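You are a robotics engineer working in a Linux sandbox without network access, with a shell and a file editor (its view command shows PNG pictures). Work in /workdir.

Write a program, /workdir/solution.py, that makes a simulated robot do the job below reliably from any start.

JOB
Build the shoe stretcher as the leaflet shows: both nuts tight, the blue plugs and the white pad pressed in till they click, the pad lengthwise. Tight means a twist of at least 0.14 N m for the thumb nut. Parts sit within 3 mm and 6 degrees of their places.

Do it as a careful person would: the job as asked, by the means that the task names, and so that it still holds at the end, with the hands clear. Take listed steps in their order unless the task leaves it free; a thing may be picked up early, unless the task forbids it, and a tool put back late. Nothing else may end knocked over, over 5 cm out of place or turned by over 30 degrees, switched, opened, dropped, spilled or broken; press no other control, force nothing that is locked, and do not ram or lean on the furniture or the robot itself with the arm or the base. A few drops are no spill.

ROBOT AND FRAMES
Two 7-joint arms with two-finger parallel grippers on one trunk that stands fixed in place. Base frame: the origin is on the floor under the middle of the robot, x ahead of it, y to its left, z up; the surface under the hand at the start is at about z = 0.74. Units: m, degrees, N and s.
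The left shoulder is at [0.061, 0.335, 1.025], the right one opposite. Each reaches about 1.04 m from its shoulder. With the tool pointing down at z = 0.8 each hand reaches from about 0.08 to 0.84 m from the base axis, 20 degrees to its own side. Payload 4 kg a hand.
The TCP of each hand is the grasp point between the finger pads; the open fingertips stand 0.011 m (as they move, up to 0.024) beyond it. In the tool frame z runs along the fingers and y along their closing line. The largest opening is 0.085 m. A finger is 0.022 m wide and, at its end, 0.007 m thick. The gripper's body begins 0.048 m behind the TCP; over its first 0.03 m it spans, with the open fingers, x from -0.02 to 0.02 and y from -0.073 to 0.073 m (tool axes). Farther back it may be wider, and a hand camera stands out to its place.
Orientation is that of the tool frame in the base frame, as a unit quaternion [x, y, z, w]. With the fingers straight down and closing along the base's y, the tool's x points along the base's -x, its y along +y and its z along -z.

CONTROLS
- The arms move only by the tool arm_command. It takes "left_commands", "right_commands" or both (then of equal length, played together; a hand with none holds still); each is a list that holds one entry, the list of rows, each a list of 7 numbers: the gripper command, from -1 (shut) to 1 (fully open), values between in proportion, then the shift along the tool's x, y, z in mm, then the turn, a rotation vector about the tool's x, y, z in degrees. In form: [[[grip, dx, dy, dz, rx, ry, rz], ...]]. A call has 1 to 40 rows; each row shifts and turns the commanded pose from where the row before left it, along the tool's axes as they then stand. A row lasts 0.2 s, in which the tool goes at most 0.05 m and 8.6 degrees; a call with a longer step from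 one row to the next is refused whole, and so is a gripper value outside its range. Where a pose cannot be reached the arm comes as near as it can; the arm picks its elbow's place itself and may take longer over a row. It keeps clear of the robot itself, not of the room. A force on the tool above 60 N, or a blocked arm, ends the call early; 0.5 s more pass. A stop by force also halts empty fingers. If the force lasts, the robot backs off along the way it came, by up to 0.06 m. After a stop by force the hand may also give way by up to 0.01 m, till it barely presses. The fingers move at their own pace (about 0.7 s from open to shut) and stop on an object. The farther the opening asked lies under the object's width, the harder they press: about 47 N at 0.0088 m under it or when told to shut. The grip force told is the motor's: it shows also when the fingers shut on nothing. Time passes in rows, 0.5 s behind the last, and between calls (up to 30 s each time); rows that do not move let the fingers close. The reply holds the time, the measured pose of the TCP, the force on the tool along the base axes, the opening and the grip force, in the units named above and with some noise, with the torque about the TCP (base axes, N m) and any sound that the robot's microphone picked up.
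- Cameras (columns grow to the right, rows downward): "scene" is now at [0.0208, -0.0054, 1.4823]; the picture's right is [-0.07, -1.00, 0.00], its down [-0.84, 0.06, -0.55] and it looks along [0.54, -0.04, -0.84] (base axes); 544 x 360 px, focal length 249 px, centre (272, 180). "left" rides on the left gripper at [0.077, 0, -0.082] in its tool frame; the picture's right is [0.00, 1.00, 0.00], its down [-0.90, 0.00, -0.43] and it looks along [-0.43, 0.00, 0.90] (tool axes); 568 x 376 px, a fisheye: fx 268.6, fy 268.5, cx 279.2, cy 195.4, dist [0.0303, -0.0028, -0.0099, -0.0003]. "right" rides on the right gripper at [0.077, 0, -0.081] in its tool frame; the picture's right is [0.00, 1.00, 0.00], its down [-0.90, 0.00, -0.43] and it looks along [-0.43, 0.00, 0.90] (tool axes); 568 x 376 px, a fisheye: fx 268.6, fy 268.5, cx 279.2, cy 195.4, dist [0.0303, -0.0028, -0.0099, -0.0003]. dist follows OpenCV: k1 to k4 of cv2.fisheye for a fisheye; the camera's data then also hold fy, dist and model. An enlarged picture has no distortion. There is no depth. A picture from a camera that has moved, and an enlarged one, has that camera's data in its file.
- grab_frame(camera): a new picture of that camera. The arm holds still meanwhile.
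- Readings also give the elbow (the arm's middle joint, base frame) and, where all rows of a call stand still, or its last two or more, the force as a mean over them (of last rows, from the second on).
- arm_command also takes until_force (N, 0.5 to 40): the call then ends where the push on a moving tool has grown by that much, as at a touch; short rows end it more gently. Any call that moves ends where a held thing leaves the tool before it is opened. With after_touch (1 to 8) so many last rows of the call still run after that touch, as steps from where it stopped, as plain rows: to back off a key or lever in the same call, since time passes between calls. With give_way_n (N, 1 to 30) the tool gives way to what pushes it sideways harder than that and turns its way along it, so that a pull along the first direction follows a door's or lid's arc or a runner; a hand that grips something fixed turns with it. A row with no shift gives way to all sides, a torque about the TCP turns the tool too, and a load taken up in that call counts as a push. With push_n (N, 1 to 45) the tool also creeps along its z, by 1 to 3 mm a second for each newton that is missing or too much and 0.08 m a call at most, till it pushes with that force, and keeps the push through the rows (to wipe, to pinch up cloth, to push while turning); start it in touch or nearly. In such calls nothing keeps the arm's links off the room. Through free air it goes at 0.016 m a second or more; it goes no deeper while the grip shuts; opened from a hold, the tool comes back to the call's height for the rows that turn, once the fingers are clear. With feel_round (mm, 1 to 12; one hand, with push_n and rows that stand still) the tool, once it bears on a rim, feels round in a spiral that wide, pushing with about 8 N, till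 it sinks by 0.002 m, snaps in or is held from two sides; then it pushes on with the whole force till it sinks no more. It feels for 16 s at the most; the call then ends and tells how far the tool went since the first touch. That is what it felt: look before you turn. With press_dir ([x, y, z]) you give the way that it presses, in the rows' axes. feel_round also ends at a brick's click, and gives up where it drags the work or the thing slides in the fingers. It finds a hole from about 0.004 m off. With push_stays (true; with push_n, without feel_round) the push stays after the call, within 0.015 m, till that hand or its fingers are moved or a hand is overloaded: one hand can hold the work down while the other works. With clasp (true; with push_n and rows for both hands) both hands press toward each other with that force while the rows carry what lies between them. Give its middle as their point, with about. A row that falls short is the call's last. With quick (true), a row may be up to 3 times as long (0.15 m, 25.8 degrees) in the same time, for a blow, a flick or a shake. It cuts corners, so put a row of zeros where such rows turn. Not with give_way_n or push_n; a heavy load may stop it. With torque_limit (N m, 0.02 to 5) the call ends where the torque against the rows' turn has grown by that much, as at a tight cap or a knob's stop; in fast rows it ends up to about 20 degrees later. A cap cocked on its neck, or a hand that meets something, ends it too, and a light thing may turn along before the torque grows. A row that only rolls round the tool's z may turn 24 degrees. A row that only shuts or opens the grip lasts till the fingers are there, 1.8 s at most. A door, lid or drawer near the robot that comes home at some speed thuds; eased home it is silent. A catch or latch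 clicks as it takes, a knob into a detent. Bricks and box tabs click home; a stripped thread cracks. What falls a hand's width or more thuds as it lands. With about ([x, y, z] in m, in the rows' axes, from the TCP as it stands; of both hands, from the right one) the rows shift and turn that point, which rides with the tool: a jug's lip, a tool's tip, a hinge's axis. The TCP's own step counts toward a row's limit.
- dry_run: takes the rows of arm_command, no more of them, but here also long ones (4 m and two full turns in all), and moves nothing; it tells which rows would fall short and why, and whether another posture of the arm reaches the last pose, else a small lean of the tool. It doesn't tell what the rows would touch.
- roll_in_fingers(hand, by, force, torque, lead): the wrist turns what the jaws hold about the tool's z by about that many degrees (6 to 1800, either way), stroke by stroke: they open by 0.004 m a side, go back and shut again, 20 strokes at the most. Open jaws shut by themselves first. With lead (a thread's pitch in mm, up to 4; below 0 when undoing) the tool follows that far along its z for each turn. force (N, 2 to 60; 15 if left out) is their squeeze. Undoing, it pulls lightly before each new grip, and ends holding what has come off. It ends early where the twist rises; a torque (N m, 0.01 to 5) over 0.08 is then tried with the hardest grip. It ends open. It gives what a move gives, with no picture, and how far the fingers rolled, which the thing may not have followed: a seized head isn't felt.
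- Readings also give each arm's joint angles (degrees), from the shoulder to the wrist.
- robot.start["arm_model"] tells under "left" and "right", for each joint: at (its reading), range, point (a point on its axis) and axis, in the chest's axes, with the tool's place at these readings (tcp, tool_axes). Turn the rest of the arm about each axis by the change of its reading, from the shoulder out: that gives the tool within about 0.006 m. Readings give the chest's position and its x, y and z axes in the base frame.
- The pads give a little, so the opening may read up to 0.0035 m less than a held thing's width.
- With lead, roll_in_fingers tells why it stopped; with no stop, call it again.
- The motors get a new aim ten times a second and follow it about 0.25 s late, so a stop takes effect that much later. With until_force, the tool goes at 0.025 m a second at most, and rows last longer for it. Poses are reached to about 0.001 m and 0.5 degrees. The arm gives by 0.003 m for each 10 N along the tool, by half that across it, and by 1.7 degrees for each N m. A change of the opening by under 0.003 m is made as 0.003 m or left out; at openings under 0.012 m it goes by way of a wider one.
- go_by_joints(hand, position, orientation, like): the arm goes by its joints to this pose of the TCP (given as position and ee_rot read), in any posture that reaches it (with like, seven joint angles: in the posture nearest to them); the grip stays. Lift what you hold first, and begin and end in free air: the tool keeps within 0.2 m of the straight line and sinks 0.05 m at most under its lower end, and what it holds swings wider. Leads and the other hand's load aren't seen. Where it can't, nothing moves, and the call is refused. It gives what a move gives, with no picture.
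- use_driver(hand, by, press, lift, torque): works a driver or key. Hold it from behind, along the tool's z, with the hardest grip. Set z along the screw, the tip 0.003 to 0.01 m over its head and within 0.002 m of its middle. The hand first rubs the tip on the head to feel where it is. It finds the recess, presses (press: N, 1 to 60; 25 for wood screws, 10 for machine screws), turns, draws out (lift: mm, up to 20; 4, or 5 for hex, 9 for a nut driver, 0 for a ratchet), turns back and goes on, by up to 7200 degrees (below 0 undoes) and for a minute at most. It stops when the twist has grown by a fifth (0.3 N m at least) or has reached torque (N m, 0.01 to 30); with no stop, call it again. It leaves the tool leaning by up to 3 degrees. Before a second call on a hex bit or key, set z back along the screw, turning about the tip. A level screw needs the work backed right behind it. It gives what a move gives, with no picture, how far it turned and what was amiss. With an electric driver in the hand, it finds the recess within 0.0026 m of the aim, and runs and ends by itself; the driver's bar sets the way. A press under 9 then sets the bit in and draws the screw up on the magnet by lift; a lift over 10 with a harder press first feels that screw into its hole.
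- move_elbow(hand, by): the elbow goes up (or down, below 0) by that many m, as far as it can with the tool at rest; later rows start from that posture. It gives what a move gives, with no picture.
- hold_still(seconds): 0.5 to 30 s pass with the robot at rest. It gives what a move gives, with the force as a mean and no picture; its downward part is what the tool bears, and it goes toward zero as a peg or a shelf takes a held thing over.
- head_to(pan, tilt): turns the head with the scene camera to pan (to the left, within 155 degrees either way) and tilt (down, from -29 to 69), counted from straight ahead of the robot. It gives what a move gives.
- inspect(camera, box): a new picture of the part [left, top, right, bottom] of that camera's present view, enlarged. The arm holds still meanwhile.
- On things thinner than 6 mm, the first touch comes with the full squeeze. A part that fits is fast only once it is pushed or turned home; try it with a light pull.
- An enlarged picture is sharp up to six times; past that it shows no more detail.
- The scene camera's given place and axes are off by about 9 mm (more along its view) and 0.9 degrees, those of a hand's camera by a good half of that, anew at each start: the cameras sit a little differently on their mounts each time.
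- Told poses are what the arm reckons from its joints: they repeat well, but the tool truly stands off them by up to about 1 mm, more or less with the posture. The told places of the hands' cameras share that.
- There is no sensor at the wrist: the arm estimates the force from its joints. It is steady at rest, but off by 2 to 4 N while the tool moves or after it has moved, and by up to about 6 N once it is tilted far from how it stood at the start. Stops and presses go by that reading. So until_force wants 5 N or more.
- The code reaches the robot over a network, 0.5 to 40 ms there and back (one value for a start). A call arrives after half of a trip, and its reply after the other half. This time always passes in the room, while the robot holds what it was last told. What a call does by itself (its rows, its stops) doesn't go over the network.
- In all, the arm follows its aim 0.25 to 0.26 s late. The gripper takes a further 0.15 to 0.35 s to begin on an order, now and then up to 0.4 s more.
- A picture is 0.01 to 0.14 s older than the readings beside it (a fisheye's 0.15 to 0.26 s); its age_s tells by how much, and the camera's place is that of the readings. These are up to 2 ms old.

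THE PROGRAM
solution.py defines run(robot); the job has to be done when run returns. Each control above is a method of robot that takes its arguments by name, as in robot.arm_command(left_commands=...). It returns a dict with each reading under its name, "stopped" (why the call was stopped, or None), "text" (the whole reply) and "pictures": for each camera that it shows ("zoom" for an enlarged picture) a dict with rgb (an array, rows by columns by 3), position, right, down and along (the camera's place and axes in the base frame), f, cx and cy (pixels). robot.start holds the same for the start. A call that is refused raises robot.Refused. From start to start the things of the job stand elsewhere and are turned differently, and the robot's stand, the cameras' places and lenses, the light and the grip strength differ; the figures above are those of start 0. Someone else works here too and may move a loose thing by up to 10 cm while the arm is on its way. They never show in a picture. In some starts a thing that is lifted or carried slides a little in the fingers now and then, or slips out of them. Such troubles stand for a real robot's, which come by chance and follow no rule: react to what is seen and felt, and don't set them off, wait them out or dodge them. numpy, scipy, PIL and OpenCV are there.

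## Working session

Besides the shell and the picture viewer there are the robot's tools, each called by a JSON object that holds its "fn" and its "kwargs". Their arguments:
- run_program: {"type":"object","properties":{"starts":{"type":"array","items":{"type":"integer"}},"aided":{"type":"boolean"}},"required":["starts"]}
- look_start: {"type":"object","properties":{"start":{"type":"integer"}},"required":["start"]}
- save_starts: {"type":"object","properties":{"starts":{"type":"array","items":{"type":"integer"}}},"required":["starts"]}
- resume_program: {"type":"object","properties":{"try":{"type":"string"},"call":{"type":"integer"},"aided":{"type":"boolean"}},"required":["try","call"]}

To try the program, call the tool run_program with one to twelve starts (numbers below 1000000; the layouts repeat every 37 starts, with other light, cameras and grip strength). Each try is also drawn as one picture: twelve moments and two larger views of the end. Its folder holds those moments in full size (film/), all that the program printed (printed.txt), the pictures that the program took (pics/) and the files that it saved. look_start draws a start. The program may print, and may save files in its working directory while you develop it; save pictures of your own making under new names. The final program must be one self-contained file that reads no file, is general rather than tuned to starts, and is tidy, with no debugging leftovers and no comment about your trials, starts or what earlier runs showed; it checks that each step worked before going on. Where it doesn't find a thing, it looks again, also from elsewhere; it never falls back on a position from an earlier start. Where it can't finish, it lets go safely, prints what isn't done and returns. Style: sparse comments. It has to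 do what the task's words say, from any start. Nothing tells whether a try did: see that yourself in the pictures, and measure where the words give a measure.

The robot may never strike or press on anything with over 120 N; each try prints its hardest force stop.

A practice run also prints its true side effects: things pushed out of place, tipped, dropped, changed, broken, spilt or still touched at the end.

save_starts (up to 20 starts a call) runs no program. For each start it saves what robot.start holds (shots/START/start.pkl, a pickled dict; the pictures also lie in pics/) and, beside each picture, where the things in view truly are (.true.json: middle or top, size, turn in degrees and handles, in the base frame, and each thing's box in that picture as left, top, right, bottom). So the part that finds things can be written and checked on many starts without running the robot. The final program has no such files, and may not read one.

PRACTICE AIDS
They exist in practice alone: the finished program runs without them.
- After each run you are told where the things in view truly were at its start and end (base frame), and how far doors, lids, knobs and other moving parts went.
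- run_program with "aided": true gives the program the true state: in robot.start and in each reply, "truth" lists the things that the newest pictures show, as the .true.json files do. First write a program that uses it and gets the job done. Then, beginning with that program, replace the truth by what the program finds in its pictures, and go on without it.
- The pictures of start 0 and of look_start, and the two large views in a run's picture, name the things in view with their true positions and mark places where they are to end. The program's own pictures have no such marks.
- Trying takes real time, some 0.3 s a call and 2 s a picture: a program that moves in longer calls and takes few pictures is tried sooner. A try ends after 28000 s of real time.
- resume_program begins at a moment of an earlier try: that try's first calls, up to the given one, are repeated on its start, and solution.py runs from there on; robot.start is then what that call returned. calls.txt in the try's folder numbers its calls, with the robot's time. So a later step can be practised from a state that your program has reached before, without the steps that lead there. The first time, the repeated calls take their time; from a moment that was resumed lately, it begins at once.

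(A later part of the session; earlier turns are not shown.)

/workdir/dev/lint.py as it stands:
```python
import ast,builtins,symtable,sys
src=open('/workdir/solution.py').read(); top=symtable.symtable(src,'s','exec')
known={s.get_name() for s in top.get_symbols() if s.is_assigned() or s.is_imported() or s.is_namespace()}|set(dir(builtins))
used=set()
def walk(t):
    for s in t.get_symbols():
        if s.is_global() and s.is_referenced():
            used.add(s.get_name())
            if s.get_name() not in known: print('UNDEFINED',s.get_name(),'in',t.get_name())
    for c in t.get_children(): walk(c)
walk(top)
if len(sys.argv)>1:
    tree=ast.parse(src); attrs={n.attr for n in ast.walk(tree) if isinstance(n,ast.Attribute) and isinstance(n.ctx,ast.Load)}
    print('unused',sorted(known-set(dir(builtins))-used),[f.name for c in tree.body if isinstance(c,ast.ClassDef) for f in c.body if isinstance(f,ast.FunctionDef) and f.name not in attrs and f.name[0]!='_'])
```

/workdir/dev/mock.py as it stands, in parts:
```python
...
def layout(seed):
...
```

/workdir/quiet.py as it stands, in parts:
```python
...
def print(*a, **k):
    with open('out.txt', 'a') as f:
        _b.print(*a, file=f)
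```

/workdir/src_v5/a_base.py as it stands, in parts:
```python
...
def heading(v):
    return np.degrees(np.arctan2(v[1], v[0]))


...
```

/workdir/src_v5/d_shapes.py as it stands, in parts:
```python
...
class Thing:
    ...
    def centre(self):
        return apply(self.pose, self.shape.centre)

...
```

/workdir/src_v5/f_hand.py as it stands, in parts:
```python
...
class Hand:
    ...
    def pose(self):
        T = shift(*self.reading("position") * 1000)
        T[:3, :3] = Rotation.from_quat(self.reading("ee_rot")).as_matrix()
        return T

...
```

```bash
cd /workdir && sed -n 700,1080p solution.py
```

```text
            thing.pose = T @ thing.seat

    def inside_table(self, points):
        return -functools.reduce(np.maximum, (points[..., :2] @ edge[:2] + edge[2] for edge in self.table.equations))

    def find_table(self, views):
        patches = [view.on_plane(max(found, key=len)[::7], TABLE)[:, :2]
                   for view in views if (found := blobs(ndimage.binary_erosion(colour_masks(view)["table"], iterations=2)))]
        self.table = ConvexHull(np.concatenate(patches))

    def find_leaflet(self, views):
        poses = [shift(850, 0, TABLE) @ turn(Z, yaw) for yaw in range(-42, 43, 3)]
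        offsets = grid(range(-160, 200, 8), range(-400, 400, 12), [0])
        T, share = best_fit(outline_of(LEAFLET), [view for view in views if view.eye[0] > 600], poses, offsets, 6, LYING)
        if share > 0.5:
            self.things.append(Thing(LEAFLET, T))

    def unexplained(self, shape, colour, view):
        """The pixels in which a new thing of this shape could show, and those of them that have this colour."""
        top = np.array([(*self.table.points[k], TABLE) for k in self.table.vertices])
        bodies = [apply(thing.pose, solid.corners) for thing in self.things for solid in thing.shape.solids
                  if colour not in ("red", "black", "blue") or thing.shape in (shape, LEAFLET)]
        bodies += [apply(view.tool, grid(*box.T)) for box in gripper_boxes(view.width)[:FINGER_BOXES]]
        room = cover(view, [top], 0) & ~cover(view, bodies, 2)
        return room, room & colour_masks(view)[colour]

    def patches(self, shape, colour, views):
        """Unexplained patches of about the shape's size, the likeliest first, each from two views at most."""
        found = []
        for view in views:
            for pixels in blobs(self.unexplained(shape, colour, view)[1]):
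                place = view.on_plane(pixels.mean(0), TABLE + 10) - 10 * Z
                ratio = len(pixels) / silhouette(shape, shift(*place) @ shape.rests[0], view)[1]
                if 0.3 < ratio < 8:
                    found.append((abs(np.log(ratio / 1.15)) + angle(view.eye - place, Z) / 100, place, view, pixels))
        kept = []
        for _, place, view, pixels in sorted(found, key=lambda patch: patch[0]):
            if sum(np.linalg.norm(place - other[0]) < 20 for other in kept) < 2:
                kept.append((place, view, pixels))
        return kept[:10]

    def explain(self, shape, colour, rest, view, pixels, views):
        """The pose in which a shape lying in this way fits a patch best, how well, and how well in all views."""
        spots = view.on_plane(pixels, TABLE + apply(rest, shape.anchor)[2])
        T, share = lay(outline_of(shape), shape, rest, views if shape is SPINDLE else [view], spots)
        if share < 0.3 or in_sight(shape, T, view) < 0.6:
            return T, 0.0, 0.0
        T, agreement = settle(outline_of(shape, self.things), shape, T, view, views)
        room, mask = self.unexplained(shape, colour, view)
        seen, share = refine(outline_of(shape, self.things), [view], T, LYING, (3, 3))
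        inside, area = silhouette(shape, seen, view)
        around = ndimage.binary_dilation(inside, iterations=5) & ~ndimage.binary_dilation(inside, iterations=2)
        fill = (inside & mask).sum() / max((inside & room).sum(), 0.5 * area) - 0.7 * (around & mask).sum() / max(around.sum(), 1)
        return T, fill * share, agreement

    def discover(self, views, tumbled):
        """Look for the things that are not known: the clear cases only, or in all ways that they can lie."""
        for shape in self.missing():
            fits = (self.explain(shape, colour, rest, view, pixels, views) + (rest is shape.rests[0],) for colour in shape.colours.split()
                    for _, view, pixels in self.patches(shape, colour, views) for rest in shape.rests[:None if tumbled else 1])
            for T, score, _, _ in sorted(fits, key=lambda fit: -fit[1] - 0.7 * fit[2] - 0.1 * fit[3]) if tumbled else fits:
                apart = all(np.linalg.norm(apply(T, shape.centre) - thing.centre) > 12 for thing in self.things)
                if apart and score > (0.5 if tumbled else 0.75):
                    self.add(shape, T)
                if shape not in self.missing():
                    break

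    def add(self, shape, T):
        self.things.append(Thing(shape, T))
        if shape is SPINDLE and abs(T[2, 3] - TABLE - 20) < 3 and not self.all(REST):
            self.things.append(Thing(REST, T @ shift(0, 0, -20)))

    def refit(self, thing, views):
        """Fit a loose thing about where and how it is thought to lie."""
        shape, T, centre = thing.shape, thing.pose, thing.centre
        lying = min(shape.rests, key=lambda rest: angle(rest[2, :3], T[2, :3]) + abs(TABLE + rest[2, 3] - T[2, 3]))
        if angle(lying[2, :3], T[2, :3]) < 12 and abs(TABLE + apply(lying, shape.centre)[2] - centre[2]) < 2.5:
            T = nudged(T, np.append([0, 0, 0], rotvec(swing(T[:3, :3] @ lying[2, :3], Z))), centre)
            T[2, 3] = TABLE + lying[2, 3]
        yaws = [0] if shape.spins is ROUND and abs(T[2, 2]) > 0.9 else np.arange(-3, 4) * min(100 / shape.radius, 10)
        return best_fit(outline_of(shape, self.others(thing)), views, turned(T, centre, Z, yaws), NEARBY, 1.2, LYING, 2, centre)

    def confirm(self, thing, views, close=False, least=0.55):
        """Measure a loose thing, from close by in all ways that it can lie; forget it if it is gone."""
        shape, view, outline = thing.shape, views[0], outline_of(thing.shape, self.others(thing))
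        T, share = self.refit(thing, views)
        for rest in shape.rests if close and share < CERTAIN else ():
            rest = shift(0, 0, thing.height) @ rest
            spot = view.on_plane(view.project(apply(thing.pose, shape.anchor)), TABLE + apply(rest, shape.anchor)[2])
            U, other = settle(outline, shape, lay(outline_of(shape), shape, rest, [view], spot + NEARBY)[0], view, views, thing.height)
            if other > share + 0.04 and in_sight(shape, U, view) > 0.5:
                T, share = U, other
        if share > least:
            thing.pose = T
        else:
            self.forget(thing)
        return share > least

    def find_work(self, views):
        """Find the stretcher again after it may have been moved."""
        bar, spread = self.all(BAR)[0], range(-120, 121, 4)
        T, share = best_fit(outline_of_work(self.work, self.others(*self.work)), views, turned(bar.pose, bar.centre, Z, range(-45, 46, 3)),
                            grid(spread, spread, [0]), 3, LYING)
        if share > 0.45:
            self.put_work(T)
        return share > 0.45

    def update(self, views):
        if self.work and (seen := [view for view in views if in_sight(BAR, self.all(BAR)[0].pose, view) > 0.6]):
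            self.find_work(seen)
        for thing in self.others(*self.work):
            seen = [view for view in views if in_sight(thing.shape, thing.pose, view, self.others(thing)) > 0.7]
            if seen and thing.shape not in FIXTURES:
                self.confirm(thing, seen)
        self.discover(views, tumbled=True)


# ---------------------------------------------------------------- moving a hand

def lean_and_yaw(hand, T, roll):
    """Split an orientation into a lean from straight down and a yaw, unwound to suit wrist roll angle `roll`."""
    lean = swing(-Z, T[:3, 2])
    yaw = heading((inv(lean) @ T)[:3, 0])
    expected = heading(T[:3, 3] - WRIST * T[:3, 2] - shoulder(hand)) - SIDE[hand] * roll
    return rotvec(lean), expected + wrap(yaw - expected)


def between(A, B, step_mm, step_deg):
    far, turned = gap(A, B)
    count = int(max(far / step_mm, turned / step_deg)) + 1
    spin = rotvec(inv(A) @ B)
    return [shift(*(B[:3, 3] - A[:3, 3]) * t) @ A @ turn(spin, t) for t in np.arange(1, count + 1) / count]


class Hand:
    def __init__(self, robot, name):
        self.robot, self.name, self.reply = robot, name, robot.start
        self.opening, self.snapped, self.stuck = OPEN, False, False
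        self.load, self.hold, self.load_width = None, None, 0.0
        self.home, self.clearing = pointing_down([520, 440 * SIDE[name], TABLE + 210], 0), [500, 200 * SIDE[name], TABLE + 230]
        self.bias = np.zeros(2)
        picture = robot.start["pictures"][name]
        self.lens = picture["f"], np.array([picture["cx"], picture["cy"]]), np.array(np.shape(picture["rgb"])[1::-1])
        camera = self.told_camera(picture)
        tool = camera @ inv(CAMERA_AXES)
        tool[:3, 3] = self.reading("position") * 1000
        self.told_mount = self.mount = inv(tool) @ camera

    @staticmethod
    def told_camera(picture):
        along = unit(picture["along"])
        return frame(np.array(picture["position"]) * 1000, unit(np.cross(along, picture["right"])), along)

    def reading(self, what):
        return np.array(self.reply[f"{self.name}_{what}"], float)

    @property
    def pose(self):
        T = shift(*self.reading("position") * 1000)
        T[:3, :3] = Rotation.from_quat(self.reading("ee_rot")).as_matrix()
        return T

    @property
    def level(self):
        return self.pose[2, 3]

    @property
    def width(self):
        return float(self.reading("width")) * 1000

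    @property
    def twisted(self):
        """Whether the shoulder or the wrist has flipped, or the arm could not follow."""
        return self.stuck or self.reading("joint angles")[[1, 5]].min() < 0

    def upright(self, position):
        """The pose that points down at this position with the least turn."""
        return pointing_down(position, lean_and_yaw(self.name, self.pose, 0)[1])

    def call(self, control, **arguments):
        """Use a control, keeping track of the load; returns why the arm stopped, or None."""
        self.reply = getattr(self.robot, control)(**arguments)
        stopped = self.reply["stopped"]
        self.snapped |= any(line.startswith("heard") and "snap" in line for line in self.reply["text"].splitlines())
        if self.load:
            self.load.pose = self.pose @ self.hold
            if "left the tool" in (stopped or "") or self.width < 0.6 * self.load_width:
                lost, self.load = self.load, None
                raise Trouble(f"the {lost.shape.name} slipped out of the fingers", lost)
        return stopped

    def follow(self, poses, settle=0, **options):
        """Play the poses as rows, then `settle` rows that stand still."""
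        grip = float(np.clip(self.opening / 42.5 - 1, -1, 1))
        steps = [inv(A) @ B for A, B in itertools.pairwise([self.pose, *poses])] + [np.eye(4)] * settle
        rows = [[grip, *S[:3, 3].round(5).tolist(), *rotvec(S).round(5).tolist()] for S in steps]
        for first in range(0, len(rows), 40):
            if stopped := self.call("arm_command", **{f"{self.name}_commands": [rows[first:first + 40]]}, **options):
                return stopped
        return None

    def move(self, goal, step=30.0, settle=0, **options):
        return self.follow(between(self.pose, goal, step, 8.0), settle, **options)

    def close_in(self, goal):
        """Go to goal along the tool in short moves, which average out the arm's play."""
        for count, back in enumerate((6, 4, 2, 0), 1):
            T = goal @ shift(0, 0, -back)
            self.move(T @ shift(*(inv(T) @ self.pose)[:2, 3] * (1 - 1 / count)), 8, 1)

    def rise(self, by, step=15.0, settle=0, **options):
        return self.move(shift(0, 0, by) @ self.pose, step, settle, **options)

    def spiral(self, radii, turns, level):
        """Sink to this level in shrinking circles, which draws a pin that has play in a hole to its middle."""
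        path = np.linspace([radii[0], 0], [radii[1], level - self.level], 10 * turns + 1)[1:]
        self.follow([shift(*spot * radius, z) @ self.pose for spot, (radius, z) in zip(itertools.cycle(circle(1, 10)), path)])

    def feel_for_hole(self):
        """Press lightly and go round in growing circles; tells whether the load sank."""
        level = self.level
        for radius, press in ((0.7, 1.3), (1.1, 0.2), (1.5, 0), (1.9, 0), (2.4, 0)):
            ring, T = circle(radius, 10), shift(0, 0, -press) @ self.pose
            self.follow([shift(x, y) @ T for x, y in (*ring, *ring[:2])] + turned(T, self.load.pose[:3, 3], Z * radius, (1, 1, -1, -1, 0)))
            if self.level < level - 0.9:
                return True
        return False

    def lower(self, level):
        """Lower the load past rims and shoulders; tells whether the tool got down to this level."""
        for _ in range(4):
            self.rise(level - 1.5 - self.level, 2.5, 1, until_force=7)
            if self.level < level + 1.8 or not self.feel_for_hole():
                break
        return self.level < level + 1.8

    def press(self, *forces):
        """Push with each force in turn till something snaps; tells whether it did."""
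        for force in forces:
            if not self.snapped:
                self.follow([], 7, push_n=force)
        return self.snapped

    def ease_off(self):
        self.follow([], 5, push_n=5)

    def set_opening(self, opening, settle=1):
        self.opening = opening
        self.follow([], settle)

    def grasp(self, thing, aim, hold, width):
        hold = shift(*(inv(self.pose) @ aim)[:3, 3] * [1, 0, 1]) @ hold
        self.set_opening(0, 2)
        if abs(self.width - width) > 3.5 or self.width < 1.5:
            raise Trouble(f"the fingers missed the {thing.shape.name}", thing)
        self.load, self.hold, self.load_width = thing, hold, width

    def release(self, room):
        self.load = None
        self.set_opening(min(self.width + room, OPEN), 2)

    def repose(self):
        """Go by the joints into a good posture, where there is room for that."""
        self.stuck, goal = False, pointing_down(self.clearing, 0)
        self.call("go_by_joints", hand=self.name, position=(goal[:3, 3] / 1000).tolist(),
                  orientation=Rotation.from_matrix(goal[:3, :3]).as_quat().tolist(), like=best_posture(self.name, goal).tolist())

    def roll(self, by, torque):
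        stopped = self.call("roll_in_fingers", hand=self.name, by=by, torque=torque, lead=float(np.sign(by)))
        self.opening = self.width
        return stopped

    def arc(self, start, goal, step=35.0):
        """Poses from start to goal that turn the way the wrist joint allows, and lean only near the end that needs it."""
        lean0, yaw0 = lean_and_yaw(self.name, start, self.reading("joint angles")[6])
        lean1, yaw1 = lean_and_yaw(self.name, goal, best_posture(self.name, goal)[6])
        if self.twisted:
            yaw1 = yaw0 + wrap(yaw1 - yaw0)
        lead = np.clip((np.linalg.norm(lean1) - np.linalg.norm(lean0)) / 80, -1, 1)
        count = int(max(gap(start, goal)[0] * (1 + abs(lead)) / step, (np.linalg.norm(lean1 - lean0) + abs(yaw1 - yaw0)) / 8)) + 1
        return [shift(*(start + (goal - start) * t * (1 + lead * (1 - t)))[:3, 3]) @ turn(lean0 * (1 - t) + lean1 * t)
                @ pointing_down([0, 0, 0], yaw0 * (1 - t) + yaw1 * t) for t in np.arange(1, count + 1) / count]

    def shoot(self, target, radius):
        """An enlarged picture of the ball of this radius around target."""
        f, middle, size = self.lens
        c = apply(inv(self.pose @ self.mount), target)
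        centre = middle + f * np.radians(angle(c, Z)) * unit(c[:2])
        half = max(f * np.arctan(radius / np.linalg.norm(c)), 30)
        centre = np.clip(centre, np.minimum(half, size / 2), np.maximum(size - half, size / 2))
        box = [int(v) for v in (*np.maximum(centre - half, 0), *np.minimum(centre + half, size))]
        picture = self.robot.inspect(camera=self.name, box=box)["pictures"]["zoom"]
        tool = self.told_camera(picture) @ inv(self.told_mount)
        return View(picture, tool @ self.mount, tool, OPEN if self.width > 84 else self.width)

    def shoot_ahead(self, target, radius):
        """The same with the target and the view in the tool's frame."""
        view = self.shoot(apply(self.pose, target), radius)
        view.camera, view.tool = self.mount, np.eye(4)
        return view

    def find_mount(self):
        """Measure where the camera truly sits from how it sees the fingers."""
        self.set_opening(OPEN, 2)
        views = [self.shoot_ahead([0, y, -6], 27) for y in (-46, 46)]
        self.set_opening(30, 3)
        views.append(self.shoot_ahead([0, 0, 4], 36))
        self.set_opening(OPEN)
        offsets = grid(range(-14, 15, 2), range(-14, 15, 2), range(-27, 28, 3)) @ self.mount[:3, :3].T
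        ranked = offsets[np.argsort(-sweep(finger_outline, views, np.eye(4), offsets, 0.8))[:6]]
        T, share = max((refine(finger_outline, views, shift(*offset), (9, 9, 9, 2, 2, 2), (2, 1, 0.6, 0.3, 0.3))
                        for offset in ranked), key=lambda fit: fit[1])
        if share > 0.7:
            self.mount = inv(T) @ self.mount
        return share > 0.7


# ---------------------------------------------------------------- planning

# A grip, in the part's frame: the point between the pads, the closing line, the width, and how far the tips reach past the point.
Grip = collections.namedtuple("Grip", "point axis width depth")
Grasp = collections.namedtuple("Grasp", "cost hand thing pose hold width on_stem use")
Step = collections.namedtuple("Step", "shape seat entry")

# The grip by which a part is fitted, from above.
FITTING_GRIP = {BAR: Grip((STUD_X, 0, 42), Y, 54, 20), SPINDLE: Grip((-25, 0, 0), Y, 8, 8), HEEL: Grip((2, 0, 27), Y, 55.7, 10),
                LEFT_TOE: Grip((58, 3.5, 17), Y, 39, 6), RIGHT_TOE: Grip((58, -3.5, 17), Y, 39, 6),
                SPACER: Grip((0, 0, 6.5), Y, 16, 5.5), PLATE: Grip((0, 0, 4.3), X, 22, 3.7), NUT: Grip((0, 0, 9), Y, 21.5, 7),
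                PLUG: Grip((0, 0, 6), Y, 16, 4.5), PAD: Grip((0, 0, 6), Y, 19, 3.7)}

# A part that lies the wrong way up is turned over by passing it from one of these grips to the other hand.
GIVING_GRIPS = {PLUG: [Grip((0, 0, -12), Y, 5, 10.5)], PAD: [Grip((0, 0, -12), axis, 5, 10.5) for axis in (X, Y)],
                NUT: [Grip((0, 0, -8), Y, 14, 11.3)],
                **{toe: [Grip((x, y * side, 17), axis, 34.3, 9) for x in (4, 111) for axis, y in ((Y, 1.3), (Z, -4))]
                   for toe, side in zip(TOES, (1, -1))}}
TAKING_GRIP = FITTING_GRIP | {NUT: FITTING_GRIP[NUT]._replace(depth=3.5)}

# These serve only to carry a part to a better place.
SPARE_GRIPS = {SPINDLE: [Grip((x, 0, 0), Y, 8, 6) for x in (-55, 10, 45)],
               HEEL: [Grip((-2.5, 0, 22), X, 58, 6), Grip((0, 0, 23), Z, 46, 5)],
               PLATE: [Grip((0, 0, 4.3), Y, 70, 3.7)], PLUG: [Grip((0, 0, 4), Y, 16, 6), Grip((0, 0, 2), Z, 22, 6)],
               PAD: [Grip((0, 0, 4), X, 34, 5), Grip((0, 0, 4), Y, 19, 5)], SPACER: [Grip((0, 0, 4), Z, 8, 5)],
               NUT: [Grip((0, 0, 6), Z, 12, 5), Grip((0, 0, 5), Y, 21.5, 6)]}
PUSH_FITS = PLUG, PAD

# The leaflet's steps: where each part sits on the bar, and how far above that it first meets its pins.
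TOE_SEATS = {side: shift(STUD_X, STUD_Y * side, DECK) for side in (1, -1)}
STEPS = ([Step(SPINDLE, shift(-15.5, 0, 15), 14), Step(HEEL, shift(-75, 0, DECK), 24)]
         + [Step(shape, TOE_SEATS[side], STUD_TOP - DECK) for shape, side in zip(TOES, (1, -1))]
         + [Step(SPACER, shift(STUD_X, STUD_Y * side, 38), 24) for side in (1, -1)] + [Step(PLATE, shift(STUD_X, 0, 46), 16)]
         + [Step(NUT, shift(STUD_X, STUD_Y * side, 51), 11) for side in (1, -1)]
         + [Step(shape, TOE_SEATS[side] @ shift(*SOCKETS[side][k], 34), 9)
            for shape, side, k in ((PLUG, 1, 0), (PLUG, 1, 1), (PLUG, -1, 1), (PAD, -1, 0))])
FOOTPRINT = np.concatenate([grid(range(-190, 50, 30), (-25, 25), [0]), grid(range(50, 211, 32), (-45, 0, 45), [0])])

# Where a hand can keep the work from turning: the place on the bar, the way outward, and the opening.
STEADYING_PLACES = (((-72, 0, 28), -1, 64), ((185, 26, 31), 1, 43))

BOX_MARGINS = np.array([0] * 6 + [3] * 6 + [4, 8, 8, 12, 12])


def box_gaps(T, width, points):
    """How far the points stay from each box of a hand at pose T."""
    boxes, points = gripper_boxes(width), apply(inv(T), points)
    points = points[(abs(points - [30, 0, -150]) < [125, 130, 230]).all(1)]
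    outside = np.maximum(np.maximum(boxes[:, None, 0] - points, points - boxes[:, None, 1]), 0)
    return np.sqrt(np.square(outside).sum(2).min(1, initial=50.0 ** 2))


def hand_cloud(T, width):
    return apply(T, np.concatenate([grid(*(np.linspace(a, b, int((b - a) / (5 if high[2] > -40 else 12)) + 2) for a, b in zip(low, high)))
                                    for low, high in gripper_boxes(width)]))


class Obstacles:
    def __init__(self, world, left_out=(), extra=()):
        self.world = world
        self.points = np.concatenate([np.zeros((1, 3)), *(thing.cloud for thing in world.others(*left_out)), *extra])

    def tree(self):
```

```bash
cd /workdir && cat build.sh final.sh; sed -n 120,140p dev/mock.py; cat src/[a-h]_*.py dev/rec.py > /tmp/sol_dbg.py; cat > /tmp/t7.py <<'E'
import os,sys
os.environ['SOL']='/tmp/sol_dbg.py'
__name__='x'
exec(open('/workdir/dev/mock.py').read())
th,near=layout(7)
for t in th: print(t.shape.name,t.centre.round(),round(heading(t.pose[:3,0])))
print(near)
E
python3 /tmp/t7.py
```

```text
#!/bin/bash
# build.sh [dev files...]  -> solution.py
cd /workdir; cat src/*.py "$@" > solution.py; python3 -m py_compile solution.py && wc -l solution.py
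python3 dev/lint.py
#!/bin/bash
cd /workdir; cat src/*.py | grep -vE '^\s*(dbg|state|heard|checkpoint)\(' | sed 's/Builder(Counted(robot))/Builder(robot)/' | python3 -c "
import sys,re
s=sys.stdin.read().rstrip()+'\n'
s=re.sub(r'\n+(# -{20,})',r'\n\n\n\1',s)
sys.stdout.write(s)" > solution.py
python3 -m py_compile solution.py && wc -l solution.py && python3 dev/lint.py u
        d=f'/tmp/mock/{seed}'; os.system(f'rm -rf {d}; mkdir -p {d}'); os.chdir(d); m=Mock(seed); t=time.time(); _CALLS[0]=_N[0]=0
        try: run(m)
        except Exception: print(''.join(traceback.format_exc().splitlines(True)[-7:]))
        print(seed,f'{time.time()-t:.0f}s calls',m.n,'rows',m.rows,'pics',m.pics,'fitted',sum(t.seat is not None for t in m.things),m.notes[:8],flush=True)
leaflet [1106.  121.  872.] -8
stretcher spindle [716. 100. 760.] -90
spindle rest [716.  91. 750.] -90
rack [ 725. -370.  751.] 0
cradle [785. 340. 745.] 90
stretcher bar [ 584. -168.  771.] -64
left toe half [ 753. -253.  757.] -106
right toe half [ 561. -330.  757.] -81
heel block [ 460. -115.  763.] -175
link plate [705. 433. 742.] 9
thumb nut [638. 293. 746.] 89
thumb nut [456. 202. 746.] 1
spacer ring [821.  50. 744.] 96
spacer ring [851. 302. 744.] -55
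instep pad [ 684. -160.  752.] 33
pressure plug [ 517. -249.  748.] 21
pressure plug [ 533. -420.  748.] 54
pressure plug [ 706. -527.  748.] 159
320
```

```bash
cd /workdir && sed -n 1080,1500p solution.py
```

```text
    def tree(self):
        return cKDTree(self.points)

    def clearance(self, hand, T, width):
        """How far a hand keeps from the things, the table and the wall along the table's right edge."""
        corners = apply(T, np.array([grid(*box.T) for box in gripper_boxes(width)]))
        gaps = box_gaps(T, width, self.points)
        gaps[2:] = np.minimum(gaps[2:], 3 * (corners[2:, :, 2].min(1) - TABLE - BOX_MARGINS[2:] / 2))
        outermost = min(corners[..., 1].min() + 20, outer_elbow(T) - 20 if hand.name == "right" else 0)
        return min((gaps - BOX_MARGINS).min(), outermost - self.world.table.min_bound[1])

    def load_clearance(self, shape, T):
        points = apply(T, shape.cloud[::3])
        return min(self.tree.query(points, distance_upper_bound=50)[0].min(), 1.5 * (points[:, 2].min() - TABLE))


def floor_room(world, left_out):
    """A function that tells how far points on the table are from all things and from where the stretcher will stand."""
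    points = [thing.cloud for thing in world.others(*left_out)]
    points += [apply(bar.pose, FOOTPRINT) for bar in world.all(BAR) if bar.seat is not None]
    tree = cKDTree(np.unique((np.concatenate(points)[:, :2] / 5).round(), axis=0) * 5)
    return lambda spots: np.minimum(tree.query(spots[..., :2])[0], world.inside_table(spots) - 45)


def tool_on(grip, down, aside=0.0, depth=None):
    """The tool's pose in the part's frame for a grip made along `down`."""
    return frame(grip.point, grip.axis, down) @ shift(aside, 0, (depth or grip.depth) - fingertip(grip.width))


def fitting_hold(shape, grips=FITTING_GRIP):
    return inv(tool_on(grips[shape], -Z))


def reach_down(grip, height, lean):
    """How far aside and how deep a leaning finger can cover a point at this height, or None."""
    sin, cos = abs(np.sin(np.radians(lean))), np.cos(np.radians(lean))
    for edge in (11, 8, 6, 4):
        depth = min(grip.depth, (height - edge * sin) / cos)
        if depth >= min(0.8 * grip.depth, 0.45 * edge):
            return -np.sign(lean) * (11 - edge), depth
    return None


def grasps(hands, thing):
    """All reachable grasps of a lying thing, each with its use: to fit it, to pass it on or only to carry it."""
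    shape, floor, upright = thing.shape, max(thing.corners[:, 2].min(), TABLE - 0.5), thing.pose[2, 2] > 0.9
    grips = [(grip, "carry" if upright else "pass", (1, -1)) for grip in GIVING_GRIPS.get(shape, [])]
    grips += [(grip, "carry", (1, -1)) for grip in SPARE_GRIPS.get(shape, [])]
    if shape not in PUSH_FITS or upright:
        grips += [(FITTING_GRIP[shape], "fit" if upright else "carry", [1]), (FITTING_GRIP[shape], "carry", [-1] * (len(shape.spins) == 1))]
    for (grip, use, signs), spin in itertools.product(grips, shape.spins):
        pose = thing.pose @ turn(Z, spin)
        up, on_stem = pose[2, :3], grip.point[2] < 0
        if abs(up @ grip.axis) > 0.5 or (spin and grip.axis[2]):
            continue
        leans = [0] if on_stem else (0, 10, -10, 20, -20, 30, -30, 40, -40, 48, -48)
        for sign, lean, tilt in itertools.product(signs, leans, (0, 5, -5, 10, -10, 15, -15)):
            drop = abs(np.sin(np.radians(tilt))) * (grip.width + 12) + abs(up @ grip.axis) * (grip.width / 2 + 14)
            if not (place := reach_down(grip, apply(pose, grip.point)[2] - floor - 0.7 - drop, lean)):
                continue
            down = apply(turn(grip.axis * sign, -lean), unit(grip.axis * (up @ grip.axis) - up))
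            square = tool_on(grip._replace(axis=grip.axis * sign), down, *place)
            tool = turned(square, np.array(grip.point), square[:3, 0], [tilt])[0]
            # A tilted grasp stays tilted, unless the part is round about that axis.
            true = tilt == 0 or shape is SPINDLE or (on_stem and abs(up[2]) < 0.2 and shape is not PAD)
            T, hold = pose @ tool, inv(turn(Z, spin) @ (square if true else tool))
            for hand in hands:
                cost = max(strain(hand.name, T), strain(hand.name, shift(0, 0, 110) @ T))
                cost += abs(lean) / 8 + abs(tilt) / 1.5 + 5 * (on_stem and not true)
                if cost < np.inf:
                    yield Grasp(cost, hand, thing, T, hold, grip.width, on_stem, use if true and lean == 0 else "carry")


def approach_room(obstacles, grasp):
    """The best spare opening for a grasp, and what the tightness of the place costs."""
    for room, tightness in ((14, 0), (9, 2), (5, 6)):
        opening = min(grasp.width + room, OPEN)
        if min(obstacles.clearance(grasp.hand, grasp.pose @ shift(0, 0, -back), opening) - back / 15 for back in (0, 25, 50)) > room / 4:
            return room, tightness
    return 0, np.inf


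def cheapest(options, extra_cost, limit=400):
    """The option with the least first item plus extra cost, which is only worked out where it can matter."""
    best, lowest = None, np.inf
    for option in sorted(options, key=lambda option: option[0])[:limit]:
        if option[0] >= lowest:
            break
        cost = option[0] + extra_cost(option)
        if cost < lowest:
            best, lowest = option, cost
    return best


def stretch(hand, points):
    """A rough cost for working with the tool pointing down over these points."""
    span = np.linalg.norm((points - shoulder(hand))[..., :2], axis=-1)
    return np.where((span < 695) & (span > 290), (np.maximum(span - 600, 0) / 60) ** 2, np.inf)


def flat_poses(xs, ys, yaws):
    spins = np.array([turn(Z, yaw) for yaw in yaws])
    return (np.array([shift(*spot) for spot in grid(xs, ys, [TABLE])])[:, None] @ spins).reshape(-1, 4, 4)


def apply_all(poses, points):
    return np.einsum("nij,kj->nki", poses[:, :3, :3], points) + poses[:, None, :3, 3]


def building_sites(world, bar):
    """Poses for the bar with room for the whole stretcher in reach of both hands, the best first."""
    poses = np.concatenate([[bar.pose], flat_poses(range(330, 660, 15), range(-250, 251, 25), range(0, 360, 10))])
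    room = floor_room(world, [bar])(apply_all(poses, FOOTPRINT)).min(1)
    cost = np.where(room > 8, (np.maximum(60 - room, 0) / 12) ** 2, np.inf)
    cost += np.linalg.norm(poses[:, :3, 3] - bar.centre, axis=1) / 300 - poses[:, :3, 0] @ bar.pose[:3, 0]
    cost += 12 * poses[:, 0, 0] ** 2
    cost[0] -= 4
    for step in STEPS:
        spots = apply_all(poses, [apply(step.seat, FITTING_GRIP[step.shape].point)])[:, 0]
        side = sum(thing.centre[1] for thing in world.all(step.shape)) * (-1 if step.shape in PUSH_FITS else 1)
        cost += np.minimum(*(stretch(hand, spots) + 4 * (side * SIDE[hand] < 0) for hand in HANDS))
    return [poses[k] for k in np.argsort(cost)[:12] if cost[k] < np.inf]


def next_rest(shape, hold):
    """The most usual way of lying into which a hand that leans about its closing line can put a part: its rank and its spin."""
    options = [(rank, up @ hold[2, :3], spin) for rank, rest in enumerate(shape.rests) for spin in shape.spins
               for up in [(rest @ turn(Z, spin))[2, :3]] if abs(up @ hold[1, :3]) < 0.35 and (rank or shape is not SPINDLE)]
    return min((option for option in options if option[1] < -0.55), default=(None, 0, 0))[::2]


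def resting_places(world, thing, carrier, takers, rest):
    """Free places to which the carrier can bring a part for one of the takers, the best first."""
    poses = flat_poses(range(360, 700, 30), range(-510, 511, 30), range(0, 360, 30)) @ rest
    box = grid(*zip(thing.shape.corners.min(0), thing.shape.centre, thing.shape.corners.max(0)))
    room = floor_room(world, [thing])(apply_all(poses, box[::2])).min(1)
    centres = apply_all(poses, [thing.shape.centre])[:, 0]
    cost = np.where(room > 20, (np.maximum(65 - room, 0) / 15) ** 2, np.inf) + np.linalg.norm(centres - thing.centre, axis=1) / 150
    cost += np.maximum(world.table.min_bound[1] + 250 - centres[:, 1], 0) / 20
    # A part that is still to be turned over is best left with its top to one side, the way the hands lean best.
    cost += 3 * abs(poses[:, 0, :3] @ thing.shape.rests[0][2, :3])
    cost += np.min([stretch(hand.name, centres) for hand in takers], 0).clip(0, 30) + stretch(carrier.name, centres) / 4
    cost -= np.einsum("nij,ij->n", poses[:, :3, :3], thing.pose[:3, :3]) / 10
    return [poses[k] for k in np.argsort(cost)[:100] if cost[k] < np.inf]


def first_place(hand, hold, width, places, obstacles):
    """The first of the places where this hand can let go, raised as far as leaning fingers need."""
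    pads = np.concatenate([grid(*box.T) for box in gripper_boxes(width)[:2]])
    for place in places:
        place = shift(0, 0, max(TABLE + 0.5 - apply(place @ inv(hold), pads)[:, 2].min(), 0)) @ place
        T = place @ inv(hold)
        if T[2, 2] < -0.55 and max(strain(hand.name, T), strain(hand.name, shift(0, 0, 110) @ T)) < 8:
            if obstacles.clearance(hand, T, min(width + 14, OPEN)) > 4:
                return place
    return None


def freeing_push(world, hands, thing):
    """A push with the shut fingers that gets a hemmed-in part into the open: the hand and its first and last pose, or None."""
    room, others, everything = floor_room(world, [thing]), Obstacles(world, [thing]), Obstacles(world)
    cloud, options = thing.cloud[::5], []
    for bearing, length in itertools.product(heading(thing.pose[:3, 0]) + np.arange(0, 360, 15), (35, 70)):
        way = apply(turn(Z, bearing), X)
        rubbing = [np.mean(others.tree.query(cloud + way * far, distance_upper_bound=9)[0] < 5) for far in np.linspace(0, length, 6)]
        gain = np.minimum(room(cloud + way * length), 40).mean() - np.minimum(room(cloud), 40).mean() - 100 * (max(rubbing) - rubbing[0])
        behind = thing.centre + way * (((cloud - thing.centre) @ way).min() - 20)
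        for hand, yaw, lean in itertools.product(hands, range(0, 360, 90), (0, 20, 35)):
            T = shift(*behind[:2], cloud[:, 2].min() + 2 + lean / 5) @ turn(Y, -lean) @ pointing_down(fingertip(0) * Z, bearing + yaw)
            U = shift(*way * length) @ T
            if gain > 1 and room(behind) > 6:
                options.append((max(strain(hand.name, T), strain(hand.name, U)) + lean / 5 + 3 * (yaw % 180 == 0) - gain, hand, T, U))

    def blocked(option):
        _, hand, T, U = option
        gaps = [everything.clearance(hand, T @ shift(0, 0, -back), 0) for back in (0, 25, 50)]
        return 0 if min(gaps + [others.clearance(hand, pose, 0) for pose in between(T, U, 15, 8)]) > 3 else np.inf

    best = cheapest(options, blocked)
    return best and best[1:]


def steadying_pose(world, helpers, seat):
    """Which hand can stand astride an end of the work while the nut on this seat is turned, its pose and its opening."""
    bar, options = world.all(BAR)[0].pose, []
    for helper, (point, outward, opening), lean in itertools.product(helpers, STEADYING_PLACES, (20, 28, 36)):
        T = bar @ frame(point, -Y * outward, apply(turn(Y, lean * outward), -Z)) @ shift(0, 0, 4 - fingertip(opening))
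        crossing = -(T[1, 3] - (bar @ seat)[1, 3]) * SIDE[helper.name]
        cost = max(strain(helper.name, T), strain(helper.name, shift(0, 0, 70) @ T)) + crossing / 30 + abs(lean - 28) / 8
        if crossing < 30:
            options.append((cost + 6 * helpers.index(helper), helper, T, opening))
    obstacles = Obstacles(world, world.work)
    best = cheapest(options, lambda option: 0 if obstacles.clearance(*option[1:]) > 4 else np.inf)
    if not best:
        raise Trouble("the stretcher cannot be steadied")
    return best[1:]


def meeting(world, giver, taker):
    """Tool poses for passing the giver's load to the taker, and the part's turn about its axis in the taker's grip."""
    shape, side = giver.load.shape, SIDE[giver.name]
    middle = np.array([480, max(world.table.min_bound[1] + 770, 0), TABLE])
    spots = middle + grid(range(-60, 121, 30), range(-60, 91, 30), [0])
    room = np.minimum(floor_room(world, [giver.load])(spots), 90)
    spot = spots[np.argmax(room - np.linalg.norm(spots - middle, axis=1) / 4)]
    obstacles, options = Obstacles(world, [giver.load]), []
    for spin in shape.spins:
        across = giver.hold @ turn(Z, spin) @ inv(fitting_hold(shape, TAKING_GRIP))
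        gaps = box_gaps(across, TAKING_GRIP[shape].width + 12, hand_cloud(np.eye(4), giver.width)) - BOX_MARGINS
        if gaps[2:].min() < 2 or gaps[:2].min() < 0.5:
            continue
        ways = itertools.product((spot, middle), (90, 150), (0, 25, 45, 65, 90), (0, -25, 25), range(0, 360, 45))
        for place, height, lean, bearing, roll in ways:
            T = turn(Z, bearing) @ turn(X, -side * lean) @ pointing_down([0, 0, 0], roll)
            T = shift(*place + height * Z - apply(T @ giver.hold, shape.centre)) @ T
            U = T @ across
            if U[2, 2] < 0.2 and U[1, 2] * side > 0.3 and min(T[2, 0], U[2, 0]) > -0.75:
                cost = strain(giver.name, T) + strain(taker.name, U) + height / 50 - 2 * U[2, 0] + 2 * (place is middle)
                options.append((cost + 2 * max(T[1, 2], U[1, 2]), T, U, spin))

    def unfit(option):
        poses = [(hand, T @ shift(0, 0, back)) for hand, T in zip((giver, taker), option[1:3]) for back in (0, -70)]
        free = obstacles.load_clearance(shape, option[1] @ giver.hold) > 25
        return 0 if free and all(strain(hand.name, T) < 12 and obstacles.clearance(hand, T, 60) > 15 for hand, T in poses) else np.inf

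    best = cheapest(options, unfit)
    if not best:
        raise Trouble(f"the {shape.name} cannot be passed on")
    return best[1:]


def route(hand, goal, obstacles):
    """Poses that take the hand and its load to goal, no higher than needed."""
    start, options = hand.pose, []
    width = max(hand.width, hand.opening)

    def clearance(T):
        room = obstacles.clearance(hand, T, width)
        return min(room, obstacles.load_clearance(hand.load.shape, T @ hand.hold)) if hand.load else room

    for pull, height in itertools.product((0, 90, 200), (65, 95, 125, 165, 230, 340)):
        ends = [shift(*unit((shoulder(hand.name) - T[:3, 3]) * [1, 0.3, 0]) * pull * (T[0, 3] > 600)) @ T for T in (start, goal)]
        A, B = (shift(0, 0, max(TABLE + height - T[2, 3], 0)) @ T for T in ends)
        if strain(hand.name, B) == np.inf:
            continue
        up, over, down = between(start, A, 30, 8), hand.arc(A, B), between(B, goal, 30, 8)
        awkward = np.mean([strain(hand.name, T) == np.inf for T in over])
        worst = min(clearance(T) + max(0, 16 - min(gap(T, start)[0], gap(T, goal)[0]) / 3) for T in over)
        worst = min([worst] + [clearance(T) + 14 for T in up + down])
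        poses = up + [A] * (len(up) > 1) + over + [B] * (len(down) > 1) + down
        options.append((min(worst - 15, 8 - 3 * awkward) if awkward else worst, poses))
        if options[-1][0] > 16:
            break
    worst, poses = max(options, key=lambda option: option[0], default=(0, None))
    if worst < 5:
        raise Trouble(f"the {hand.name} hand has no free way")
    return poses


# ---------------------------------------------------------------- the job

SNUG, TIGHT = 0.07, 0.35
TRIES = 20

# How high a plug or the pad stands in its socket before it clicks.
PROUD = 4.0

# Shifts of the aim, in the tool's frame, with which a part is offered to its pins.
OFFERS = [(0, 0)] + [(x * sign, y * sign) for x, y in ((1.3, 0), (0.7, 1.2), (-0.7, 1.2), (2.6, 0), (2, 1.2), (-2, 1.2))
                     for sign in (1, -1)]

# Where the fingertips push a part home, and their opening.
PRESSING = {SPINDLE: ((-25, 0, 4), 0), HEEL: ((2, 0, 46), 0), LEFT_TOE: ((24, 0, 34), 0), RIGHT_TOE: ((24, 0, 34), 0),
            SPACER: ((0, 0, 8), 11), PLATE: ((0, 0, 4.8), 0), PLUG: ((0, 0, 13), 0), PAD: ((0, 0, 14.5), 0)}


def camera_over(hand, target, distance, yaw, slant=0.0):
    """The tool pose that puts the camera this far from target, looking down or slanted outward."""
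    return pointing_down(target, yaw) @ turn(Y, 25.5 + slant) @ CAMERA_AXES @ shift(0, 0, -distance) @ inv(hand.mount)


def look_ahead(hand, shape, pose):
    """A picture, in the tool's frame, of a part between or before the fingers."""
    centre = apply(pose, shape.centre)
    return hand.shoot_ahead(centre, shape.radius + 10) if shape.radius < 50 else hand.shoot_ahead([25, 0, centre[2]], 70)


class Builder:
    def __init__(self, robot):
        self.robot, self.world = robot, World()
        self.hands = [Hand(robot, name) for name in HANDS]
        self.searches, self.attempt = 0, 1
        self.offers, self.chance = itertools.cycle(OFFERS), np.random.default_rng(0)

    @property
    def bar(self):
        return self.world.all(BAR)[0]

    def other(self, hand):
        return self.hands[hand is self.hands[0]]

    # ---- moving

    def go(self, hand, goal):
        """Follow a free way toward goal; tells whether the hand got there."""
        other = self.other(hand)
        if hand.follow(route(hand, goal, Obstacles(self.world, [hand.load], [hand_cloud(other.pose, other.width)])), 3):
            hand.stuck = True
            raise Trouble(f"the {hand.name} arm was stopped on its way")
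        return np.less(gap(hand.pose, goal), (4, 2)).all()

    def travel(self, hand, goal, alone=True):
        for _ in range(2):
            if alone:
                self.park(self.other(hand))
            if self.go(hand, goal) or (np.less(gap(hand.pose, goal), (12, 5)).all() and self.go(hand, goal)):
                return
            hand.stuck = True
            if not alone:
                break
        raise Trouble(f"the {hand.name} arm fell short")

    def untwist(self, hand):
        other = self.other(hand)
        if gap(other.pose, other.home)[0] > 40:
            self.go(other, other.upright(other.home[:3, 3]) if other.twisted else other.home)
        self.go(hand, hand.upright(hand.clearing))
        if hand.twisted:
            hand.repose()

    def park(self, hand):
        for either in reversed(self.hands):
            if either.twisted:
                self.untwist(either)
        if gap(hand.pose, hand.home)[0] > 40:
            self.travel(hand, hand.home, alone=False)

    def withdraw(self):
        """Get both hands clear of whatever they touch, keeping their loads."""
        for hand in sorted(self.hands, key=lambda hand: bool(hand.load)):
            if gap(hand.pose, hand.home)[0] > 40 and hand.level < TABLE + 200:
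                if hand.load:
                    hand.rise(np.clip(TABLE + 110 - hand.level, 0, 70), 5, 1)
                else:
                    hand.release(5)
                    hand.move(hand.pose @ shift(0, 0, -55), 10, 1)

    # ---- looking

    def survey(self, aside=0 * X):
        """Wide pictures of the whole table."""
        views = []
        for hand in sorted(self.hands, key=lambda hand: hand.twisted):
            if hand.twisted:
                with contextlib.suppress(self.robot.Refused):
                    hand.repose()
            home = shift(0, 0, 130) @ hand.home
            raised = shift(0, 0, max(home[2, 3] - hand.level, 0)) @ hand.pose
            hand.opening = OPEN
            hand.follow(between(hand.pose, raised, 40, 8) + hand.arc(raised, home))
        for hand in self.hands:
            for x, y, slant in ((730, 440, 0), (730, 150, 0), (450, 150, -15), (450, 440, -15)):
                target = aside + [x, y * SIDE[hand.name], TABLE]
                hand.follow(hand.arc(hand.pose, camera_over(hand, target, 450, 0, slant), 45), 3)
                if hand.mount is hand.told_mount:
                    hand.find_mount()
                views.append(hand.shoot(target, 292))
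            for view in views[-4:]:
                view.camera = view.tool @ hand.mount
        return views

    def view_from(self, target, aside):
        """Bring a camera high over a place, this far aside if it can get there; returns its hand."""
        obstacles, inward = Obstacles(self.world), unit(([600, 0, 0] - target) * [1, 1, 0])
        options = []
        for hand, off, yaw, slant in itertools.product(self.hands, (0, 90, 180), (0, 30, -30), (-30, -15, 0, 15, 30)):
            T = camera_over(hand, target + aside + inward * off, 380, yaw, slant)
            cost = abs(slant) / 5 + off / 10 + gap(hand.pose, T)[0] / 100 - target[1] * SIDE[hand.name] / 50
            options.append((cost + strain(hand.name, T), hand, T))
        best = cheapest(options, lambda option: 0 if obstacles.clearance(*option[1:], OPEN) > 20 else np.inf)
        if not best:
            raise Trouble("no hand can look there")
        _, hand, T = best
        hand.opening = OPEN
        self.travel(hand, T)
        return hand

    def look_around(self, target, radius):
        """Two pictures of a place, each time from elsewhere."""
        aside = apply(turn(Z, 70 * self.searches), X)
        return [self.view_from(target, aside * far).shoot(target, radius) for far in (70, -70)]

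    def search(self):
        """Look where things were last seen, and all over the table if a part is still missing; then look closer at what was found."""
        self.searches += 1
        known, places = list(self.world.things), list(self.world.last_seen)
        for k, place in enumerate(places):
            if all(np.linalg.norm(place - other) > 80 for other in places[:k]):
                self.world.update(self.look_around(place, 220))
        if set(self.world.missing()) - set(FIXTURES):
            for hand in self.hands:
                self.park(hand)
            self.world.update(self.survey(apply(turn(Z, 70 * self.searches), X) * [25, 60, 0]))
        self.world.last_seen = []
        for thing in self.world.others(*known):
            if thing.shape not in FIXTURES:
                self.world.confirm(thing, self.look_around(thing.centre, thing.shape.radius + 30), close=True, least=0.35)

    def look_at(self, hand, thing):
        """Measure a lying thing from close by, and in case of doubt from a second place as well."""
        def shoot():
            target = thing.centre if thing.shape.radius < 100 else apply(hand.pose, [30, 0, 70])
            return hand.shoot(target, min(thing.shape.radius + 16, 130))

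        views = [shoot()]
        if thing.height > 3 or (thing.shape is not BAR and 0.25 < self.world.refit(thing, views)[1] < CERTAIN):
            obstacles = Obstacles(self.world)
            options = [(strain(hand.name, T), T) for T in (hand.pose @ shift(x, y, -15) for x, y in grid((-30, -10), (-35, 35)))]
            if aside := cheapest(options, lambda option: 0 if obstacles.clearance(hand, option[1], hand.width) > 15 else np.inf):
                hand.move(aside[1], 15, 3)
                views.append(shoot())
```

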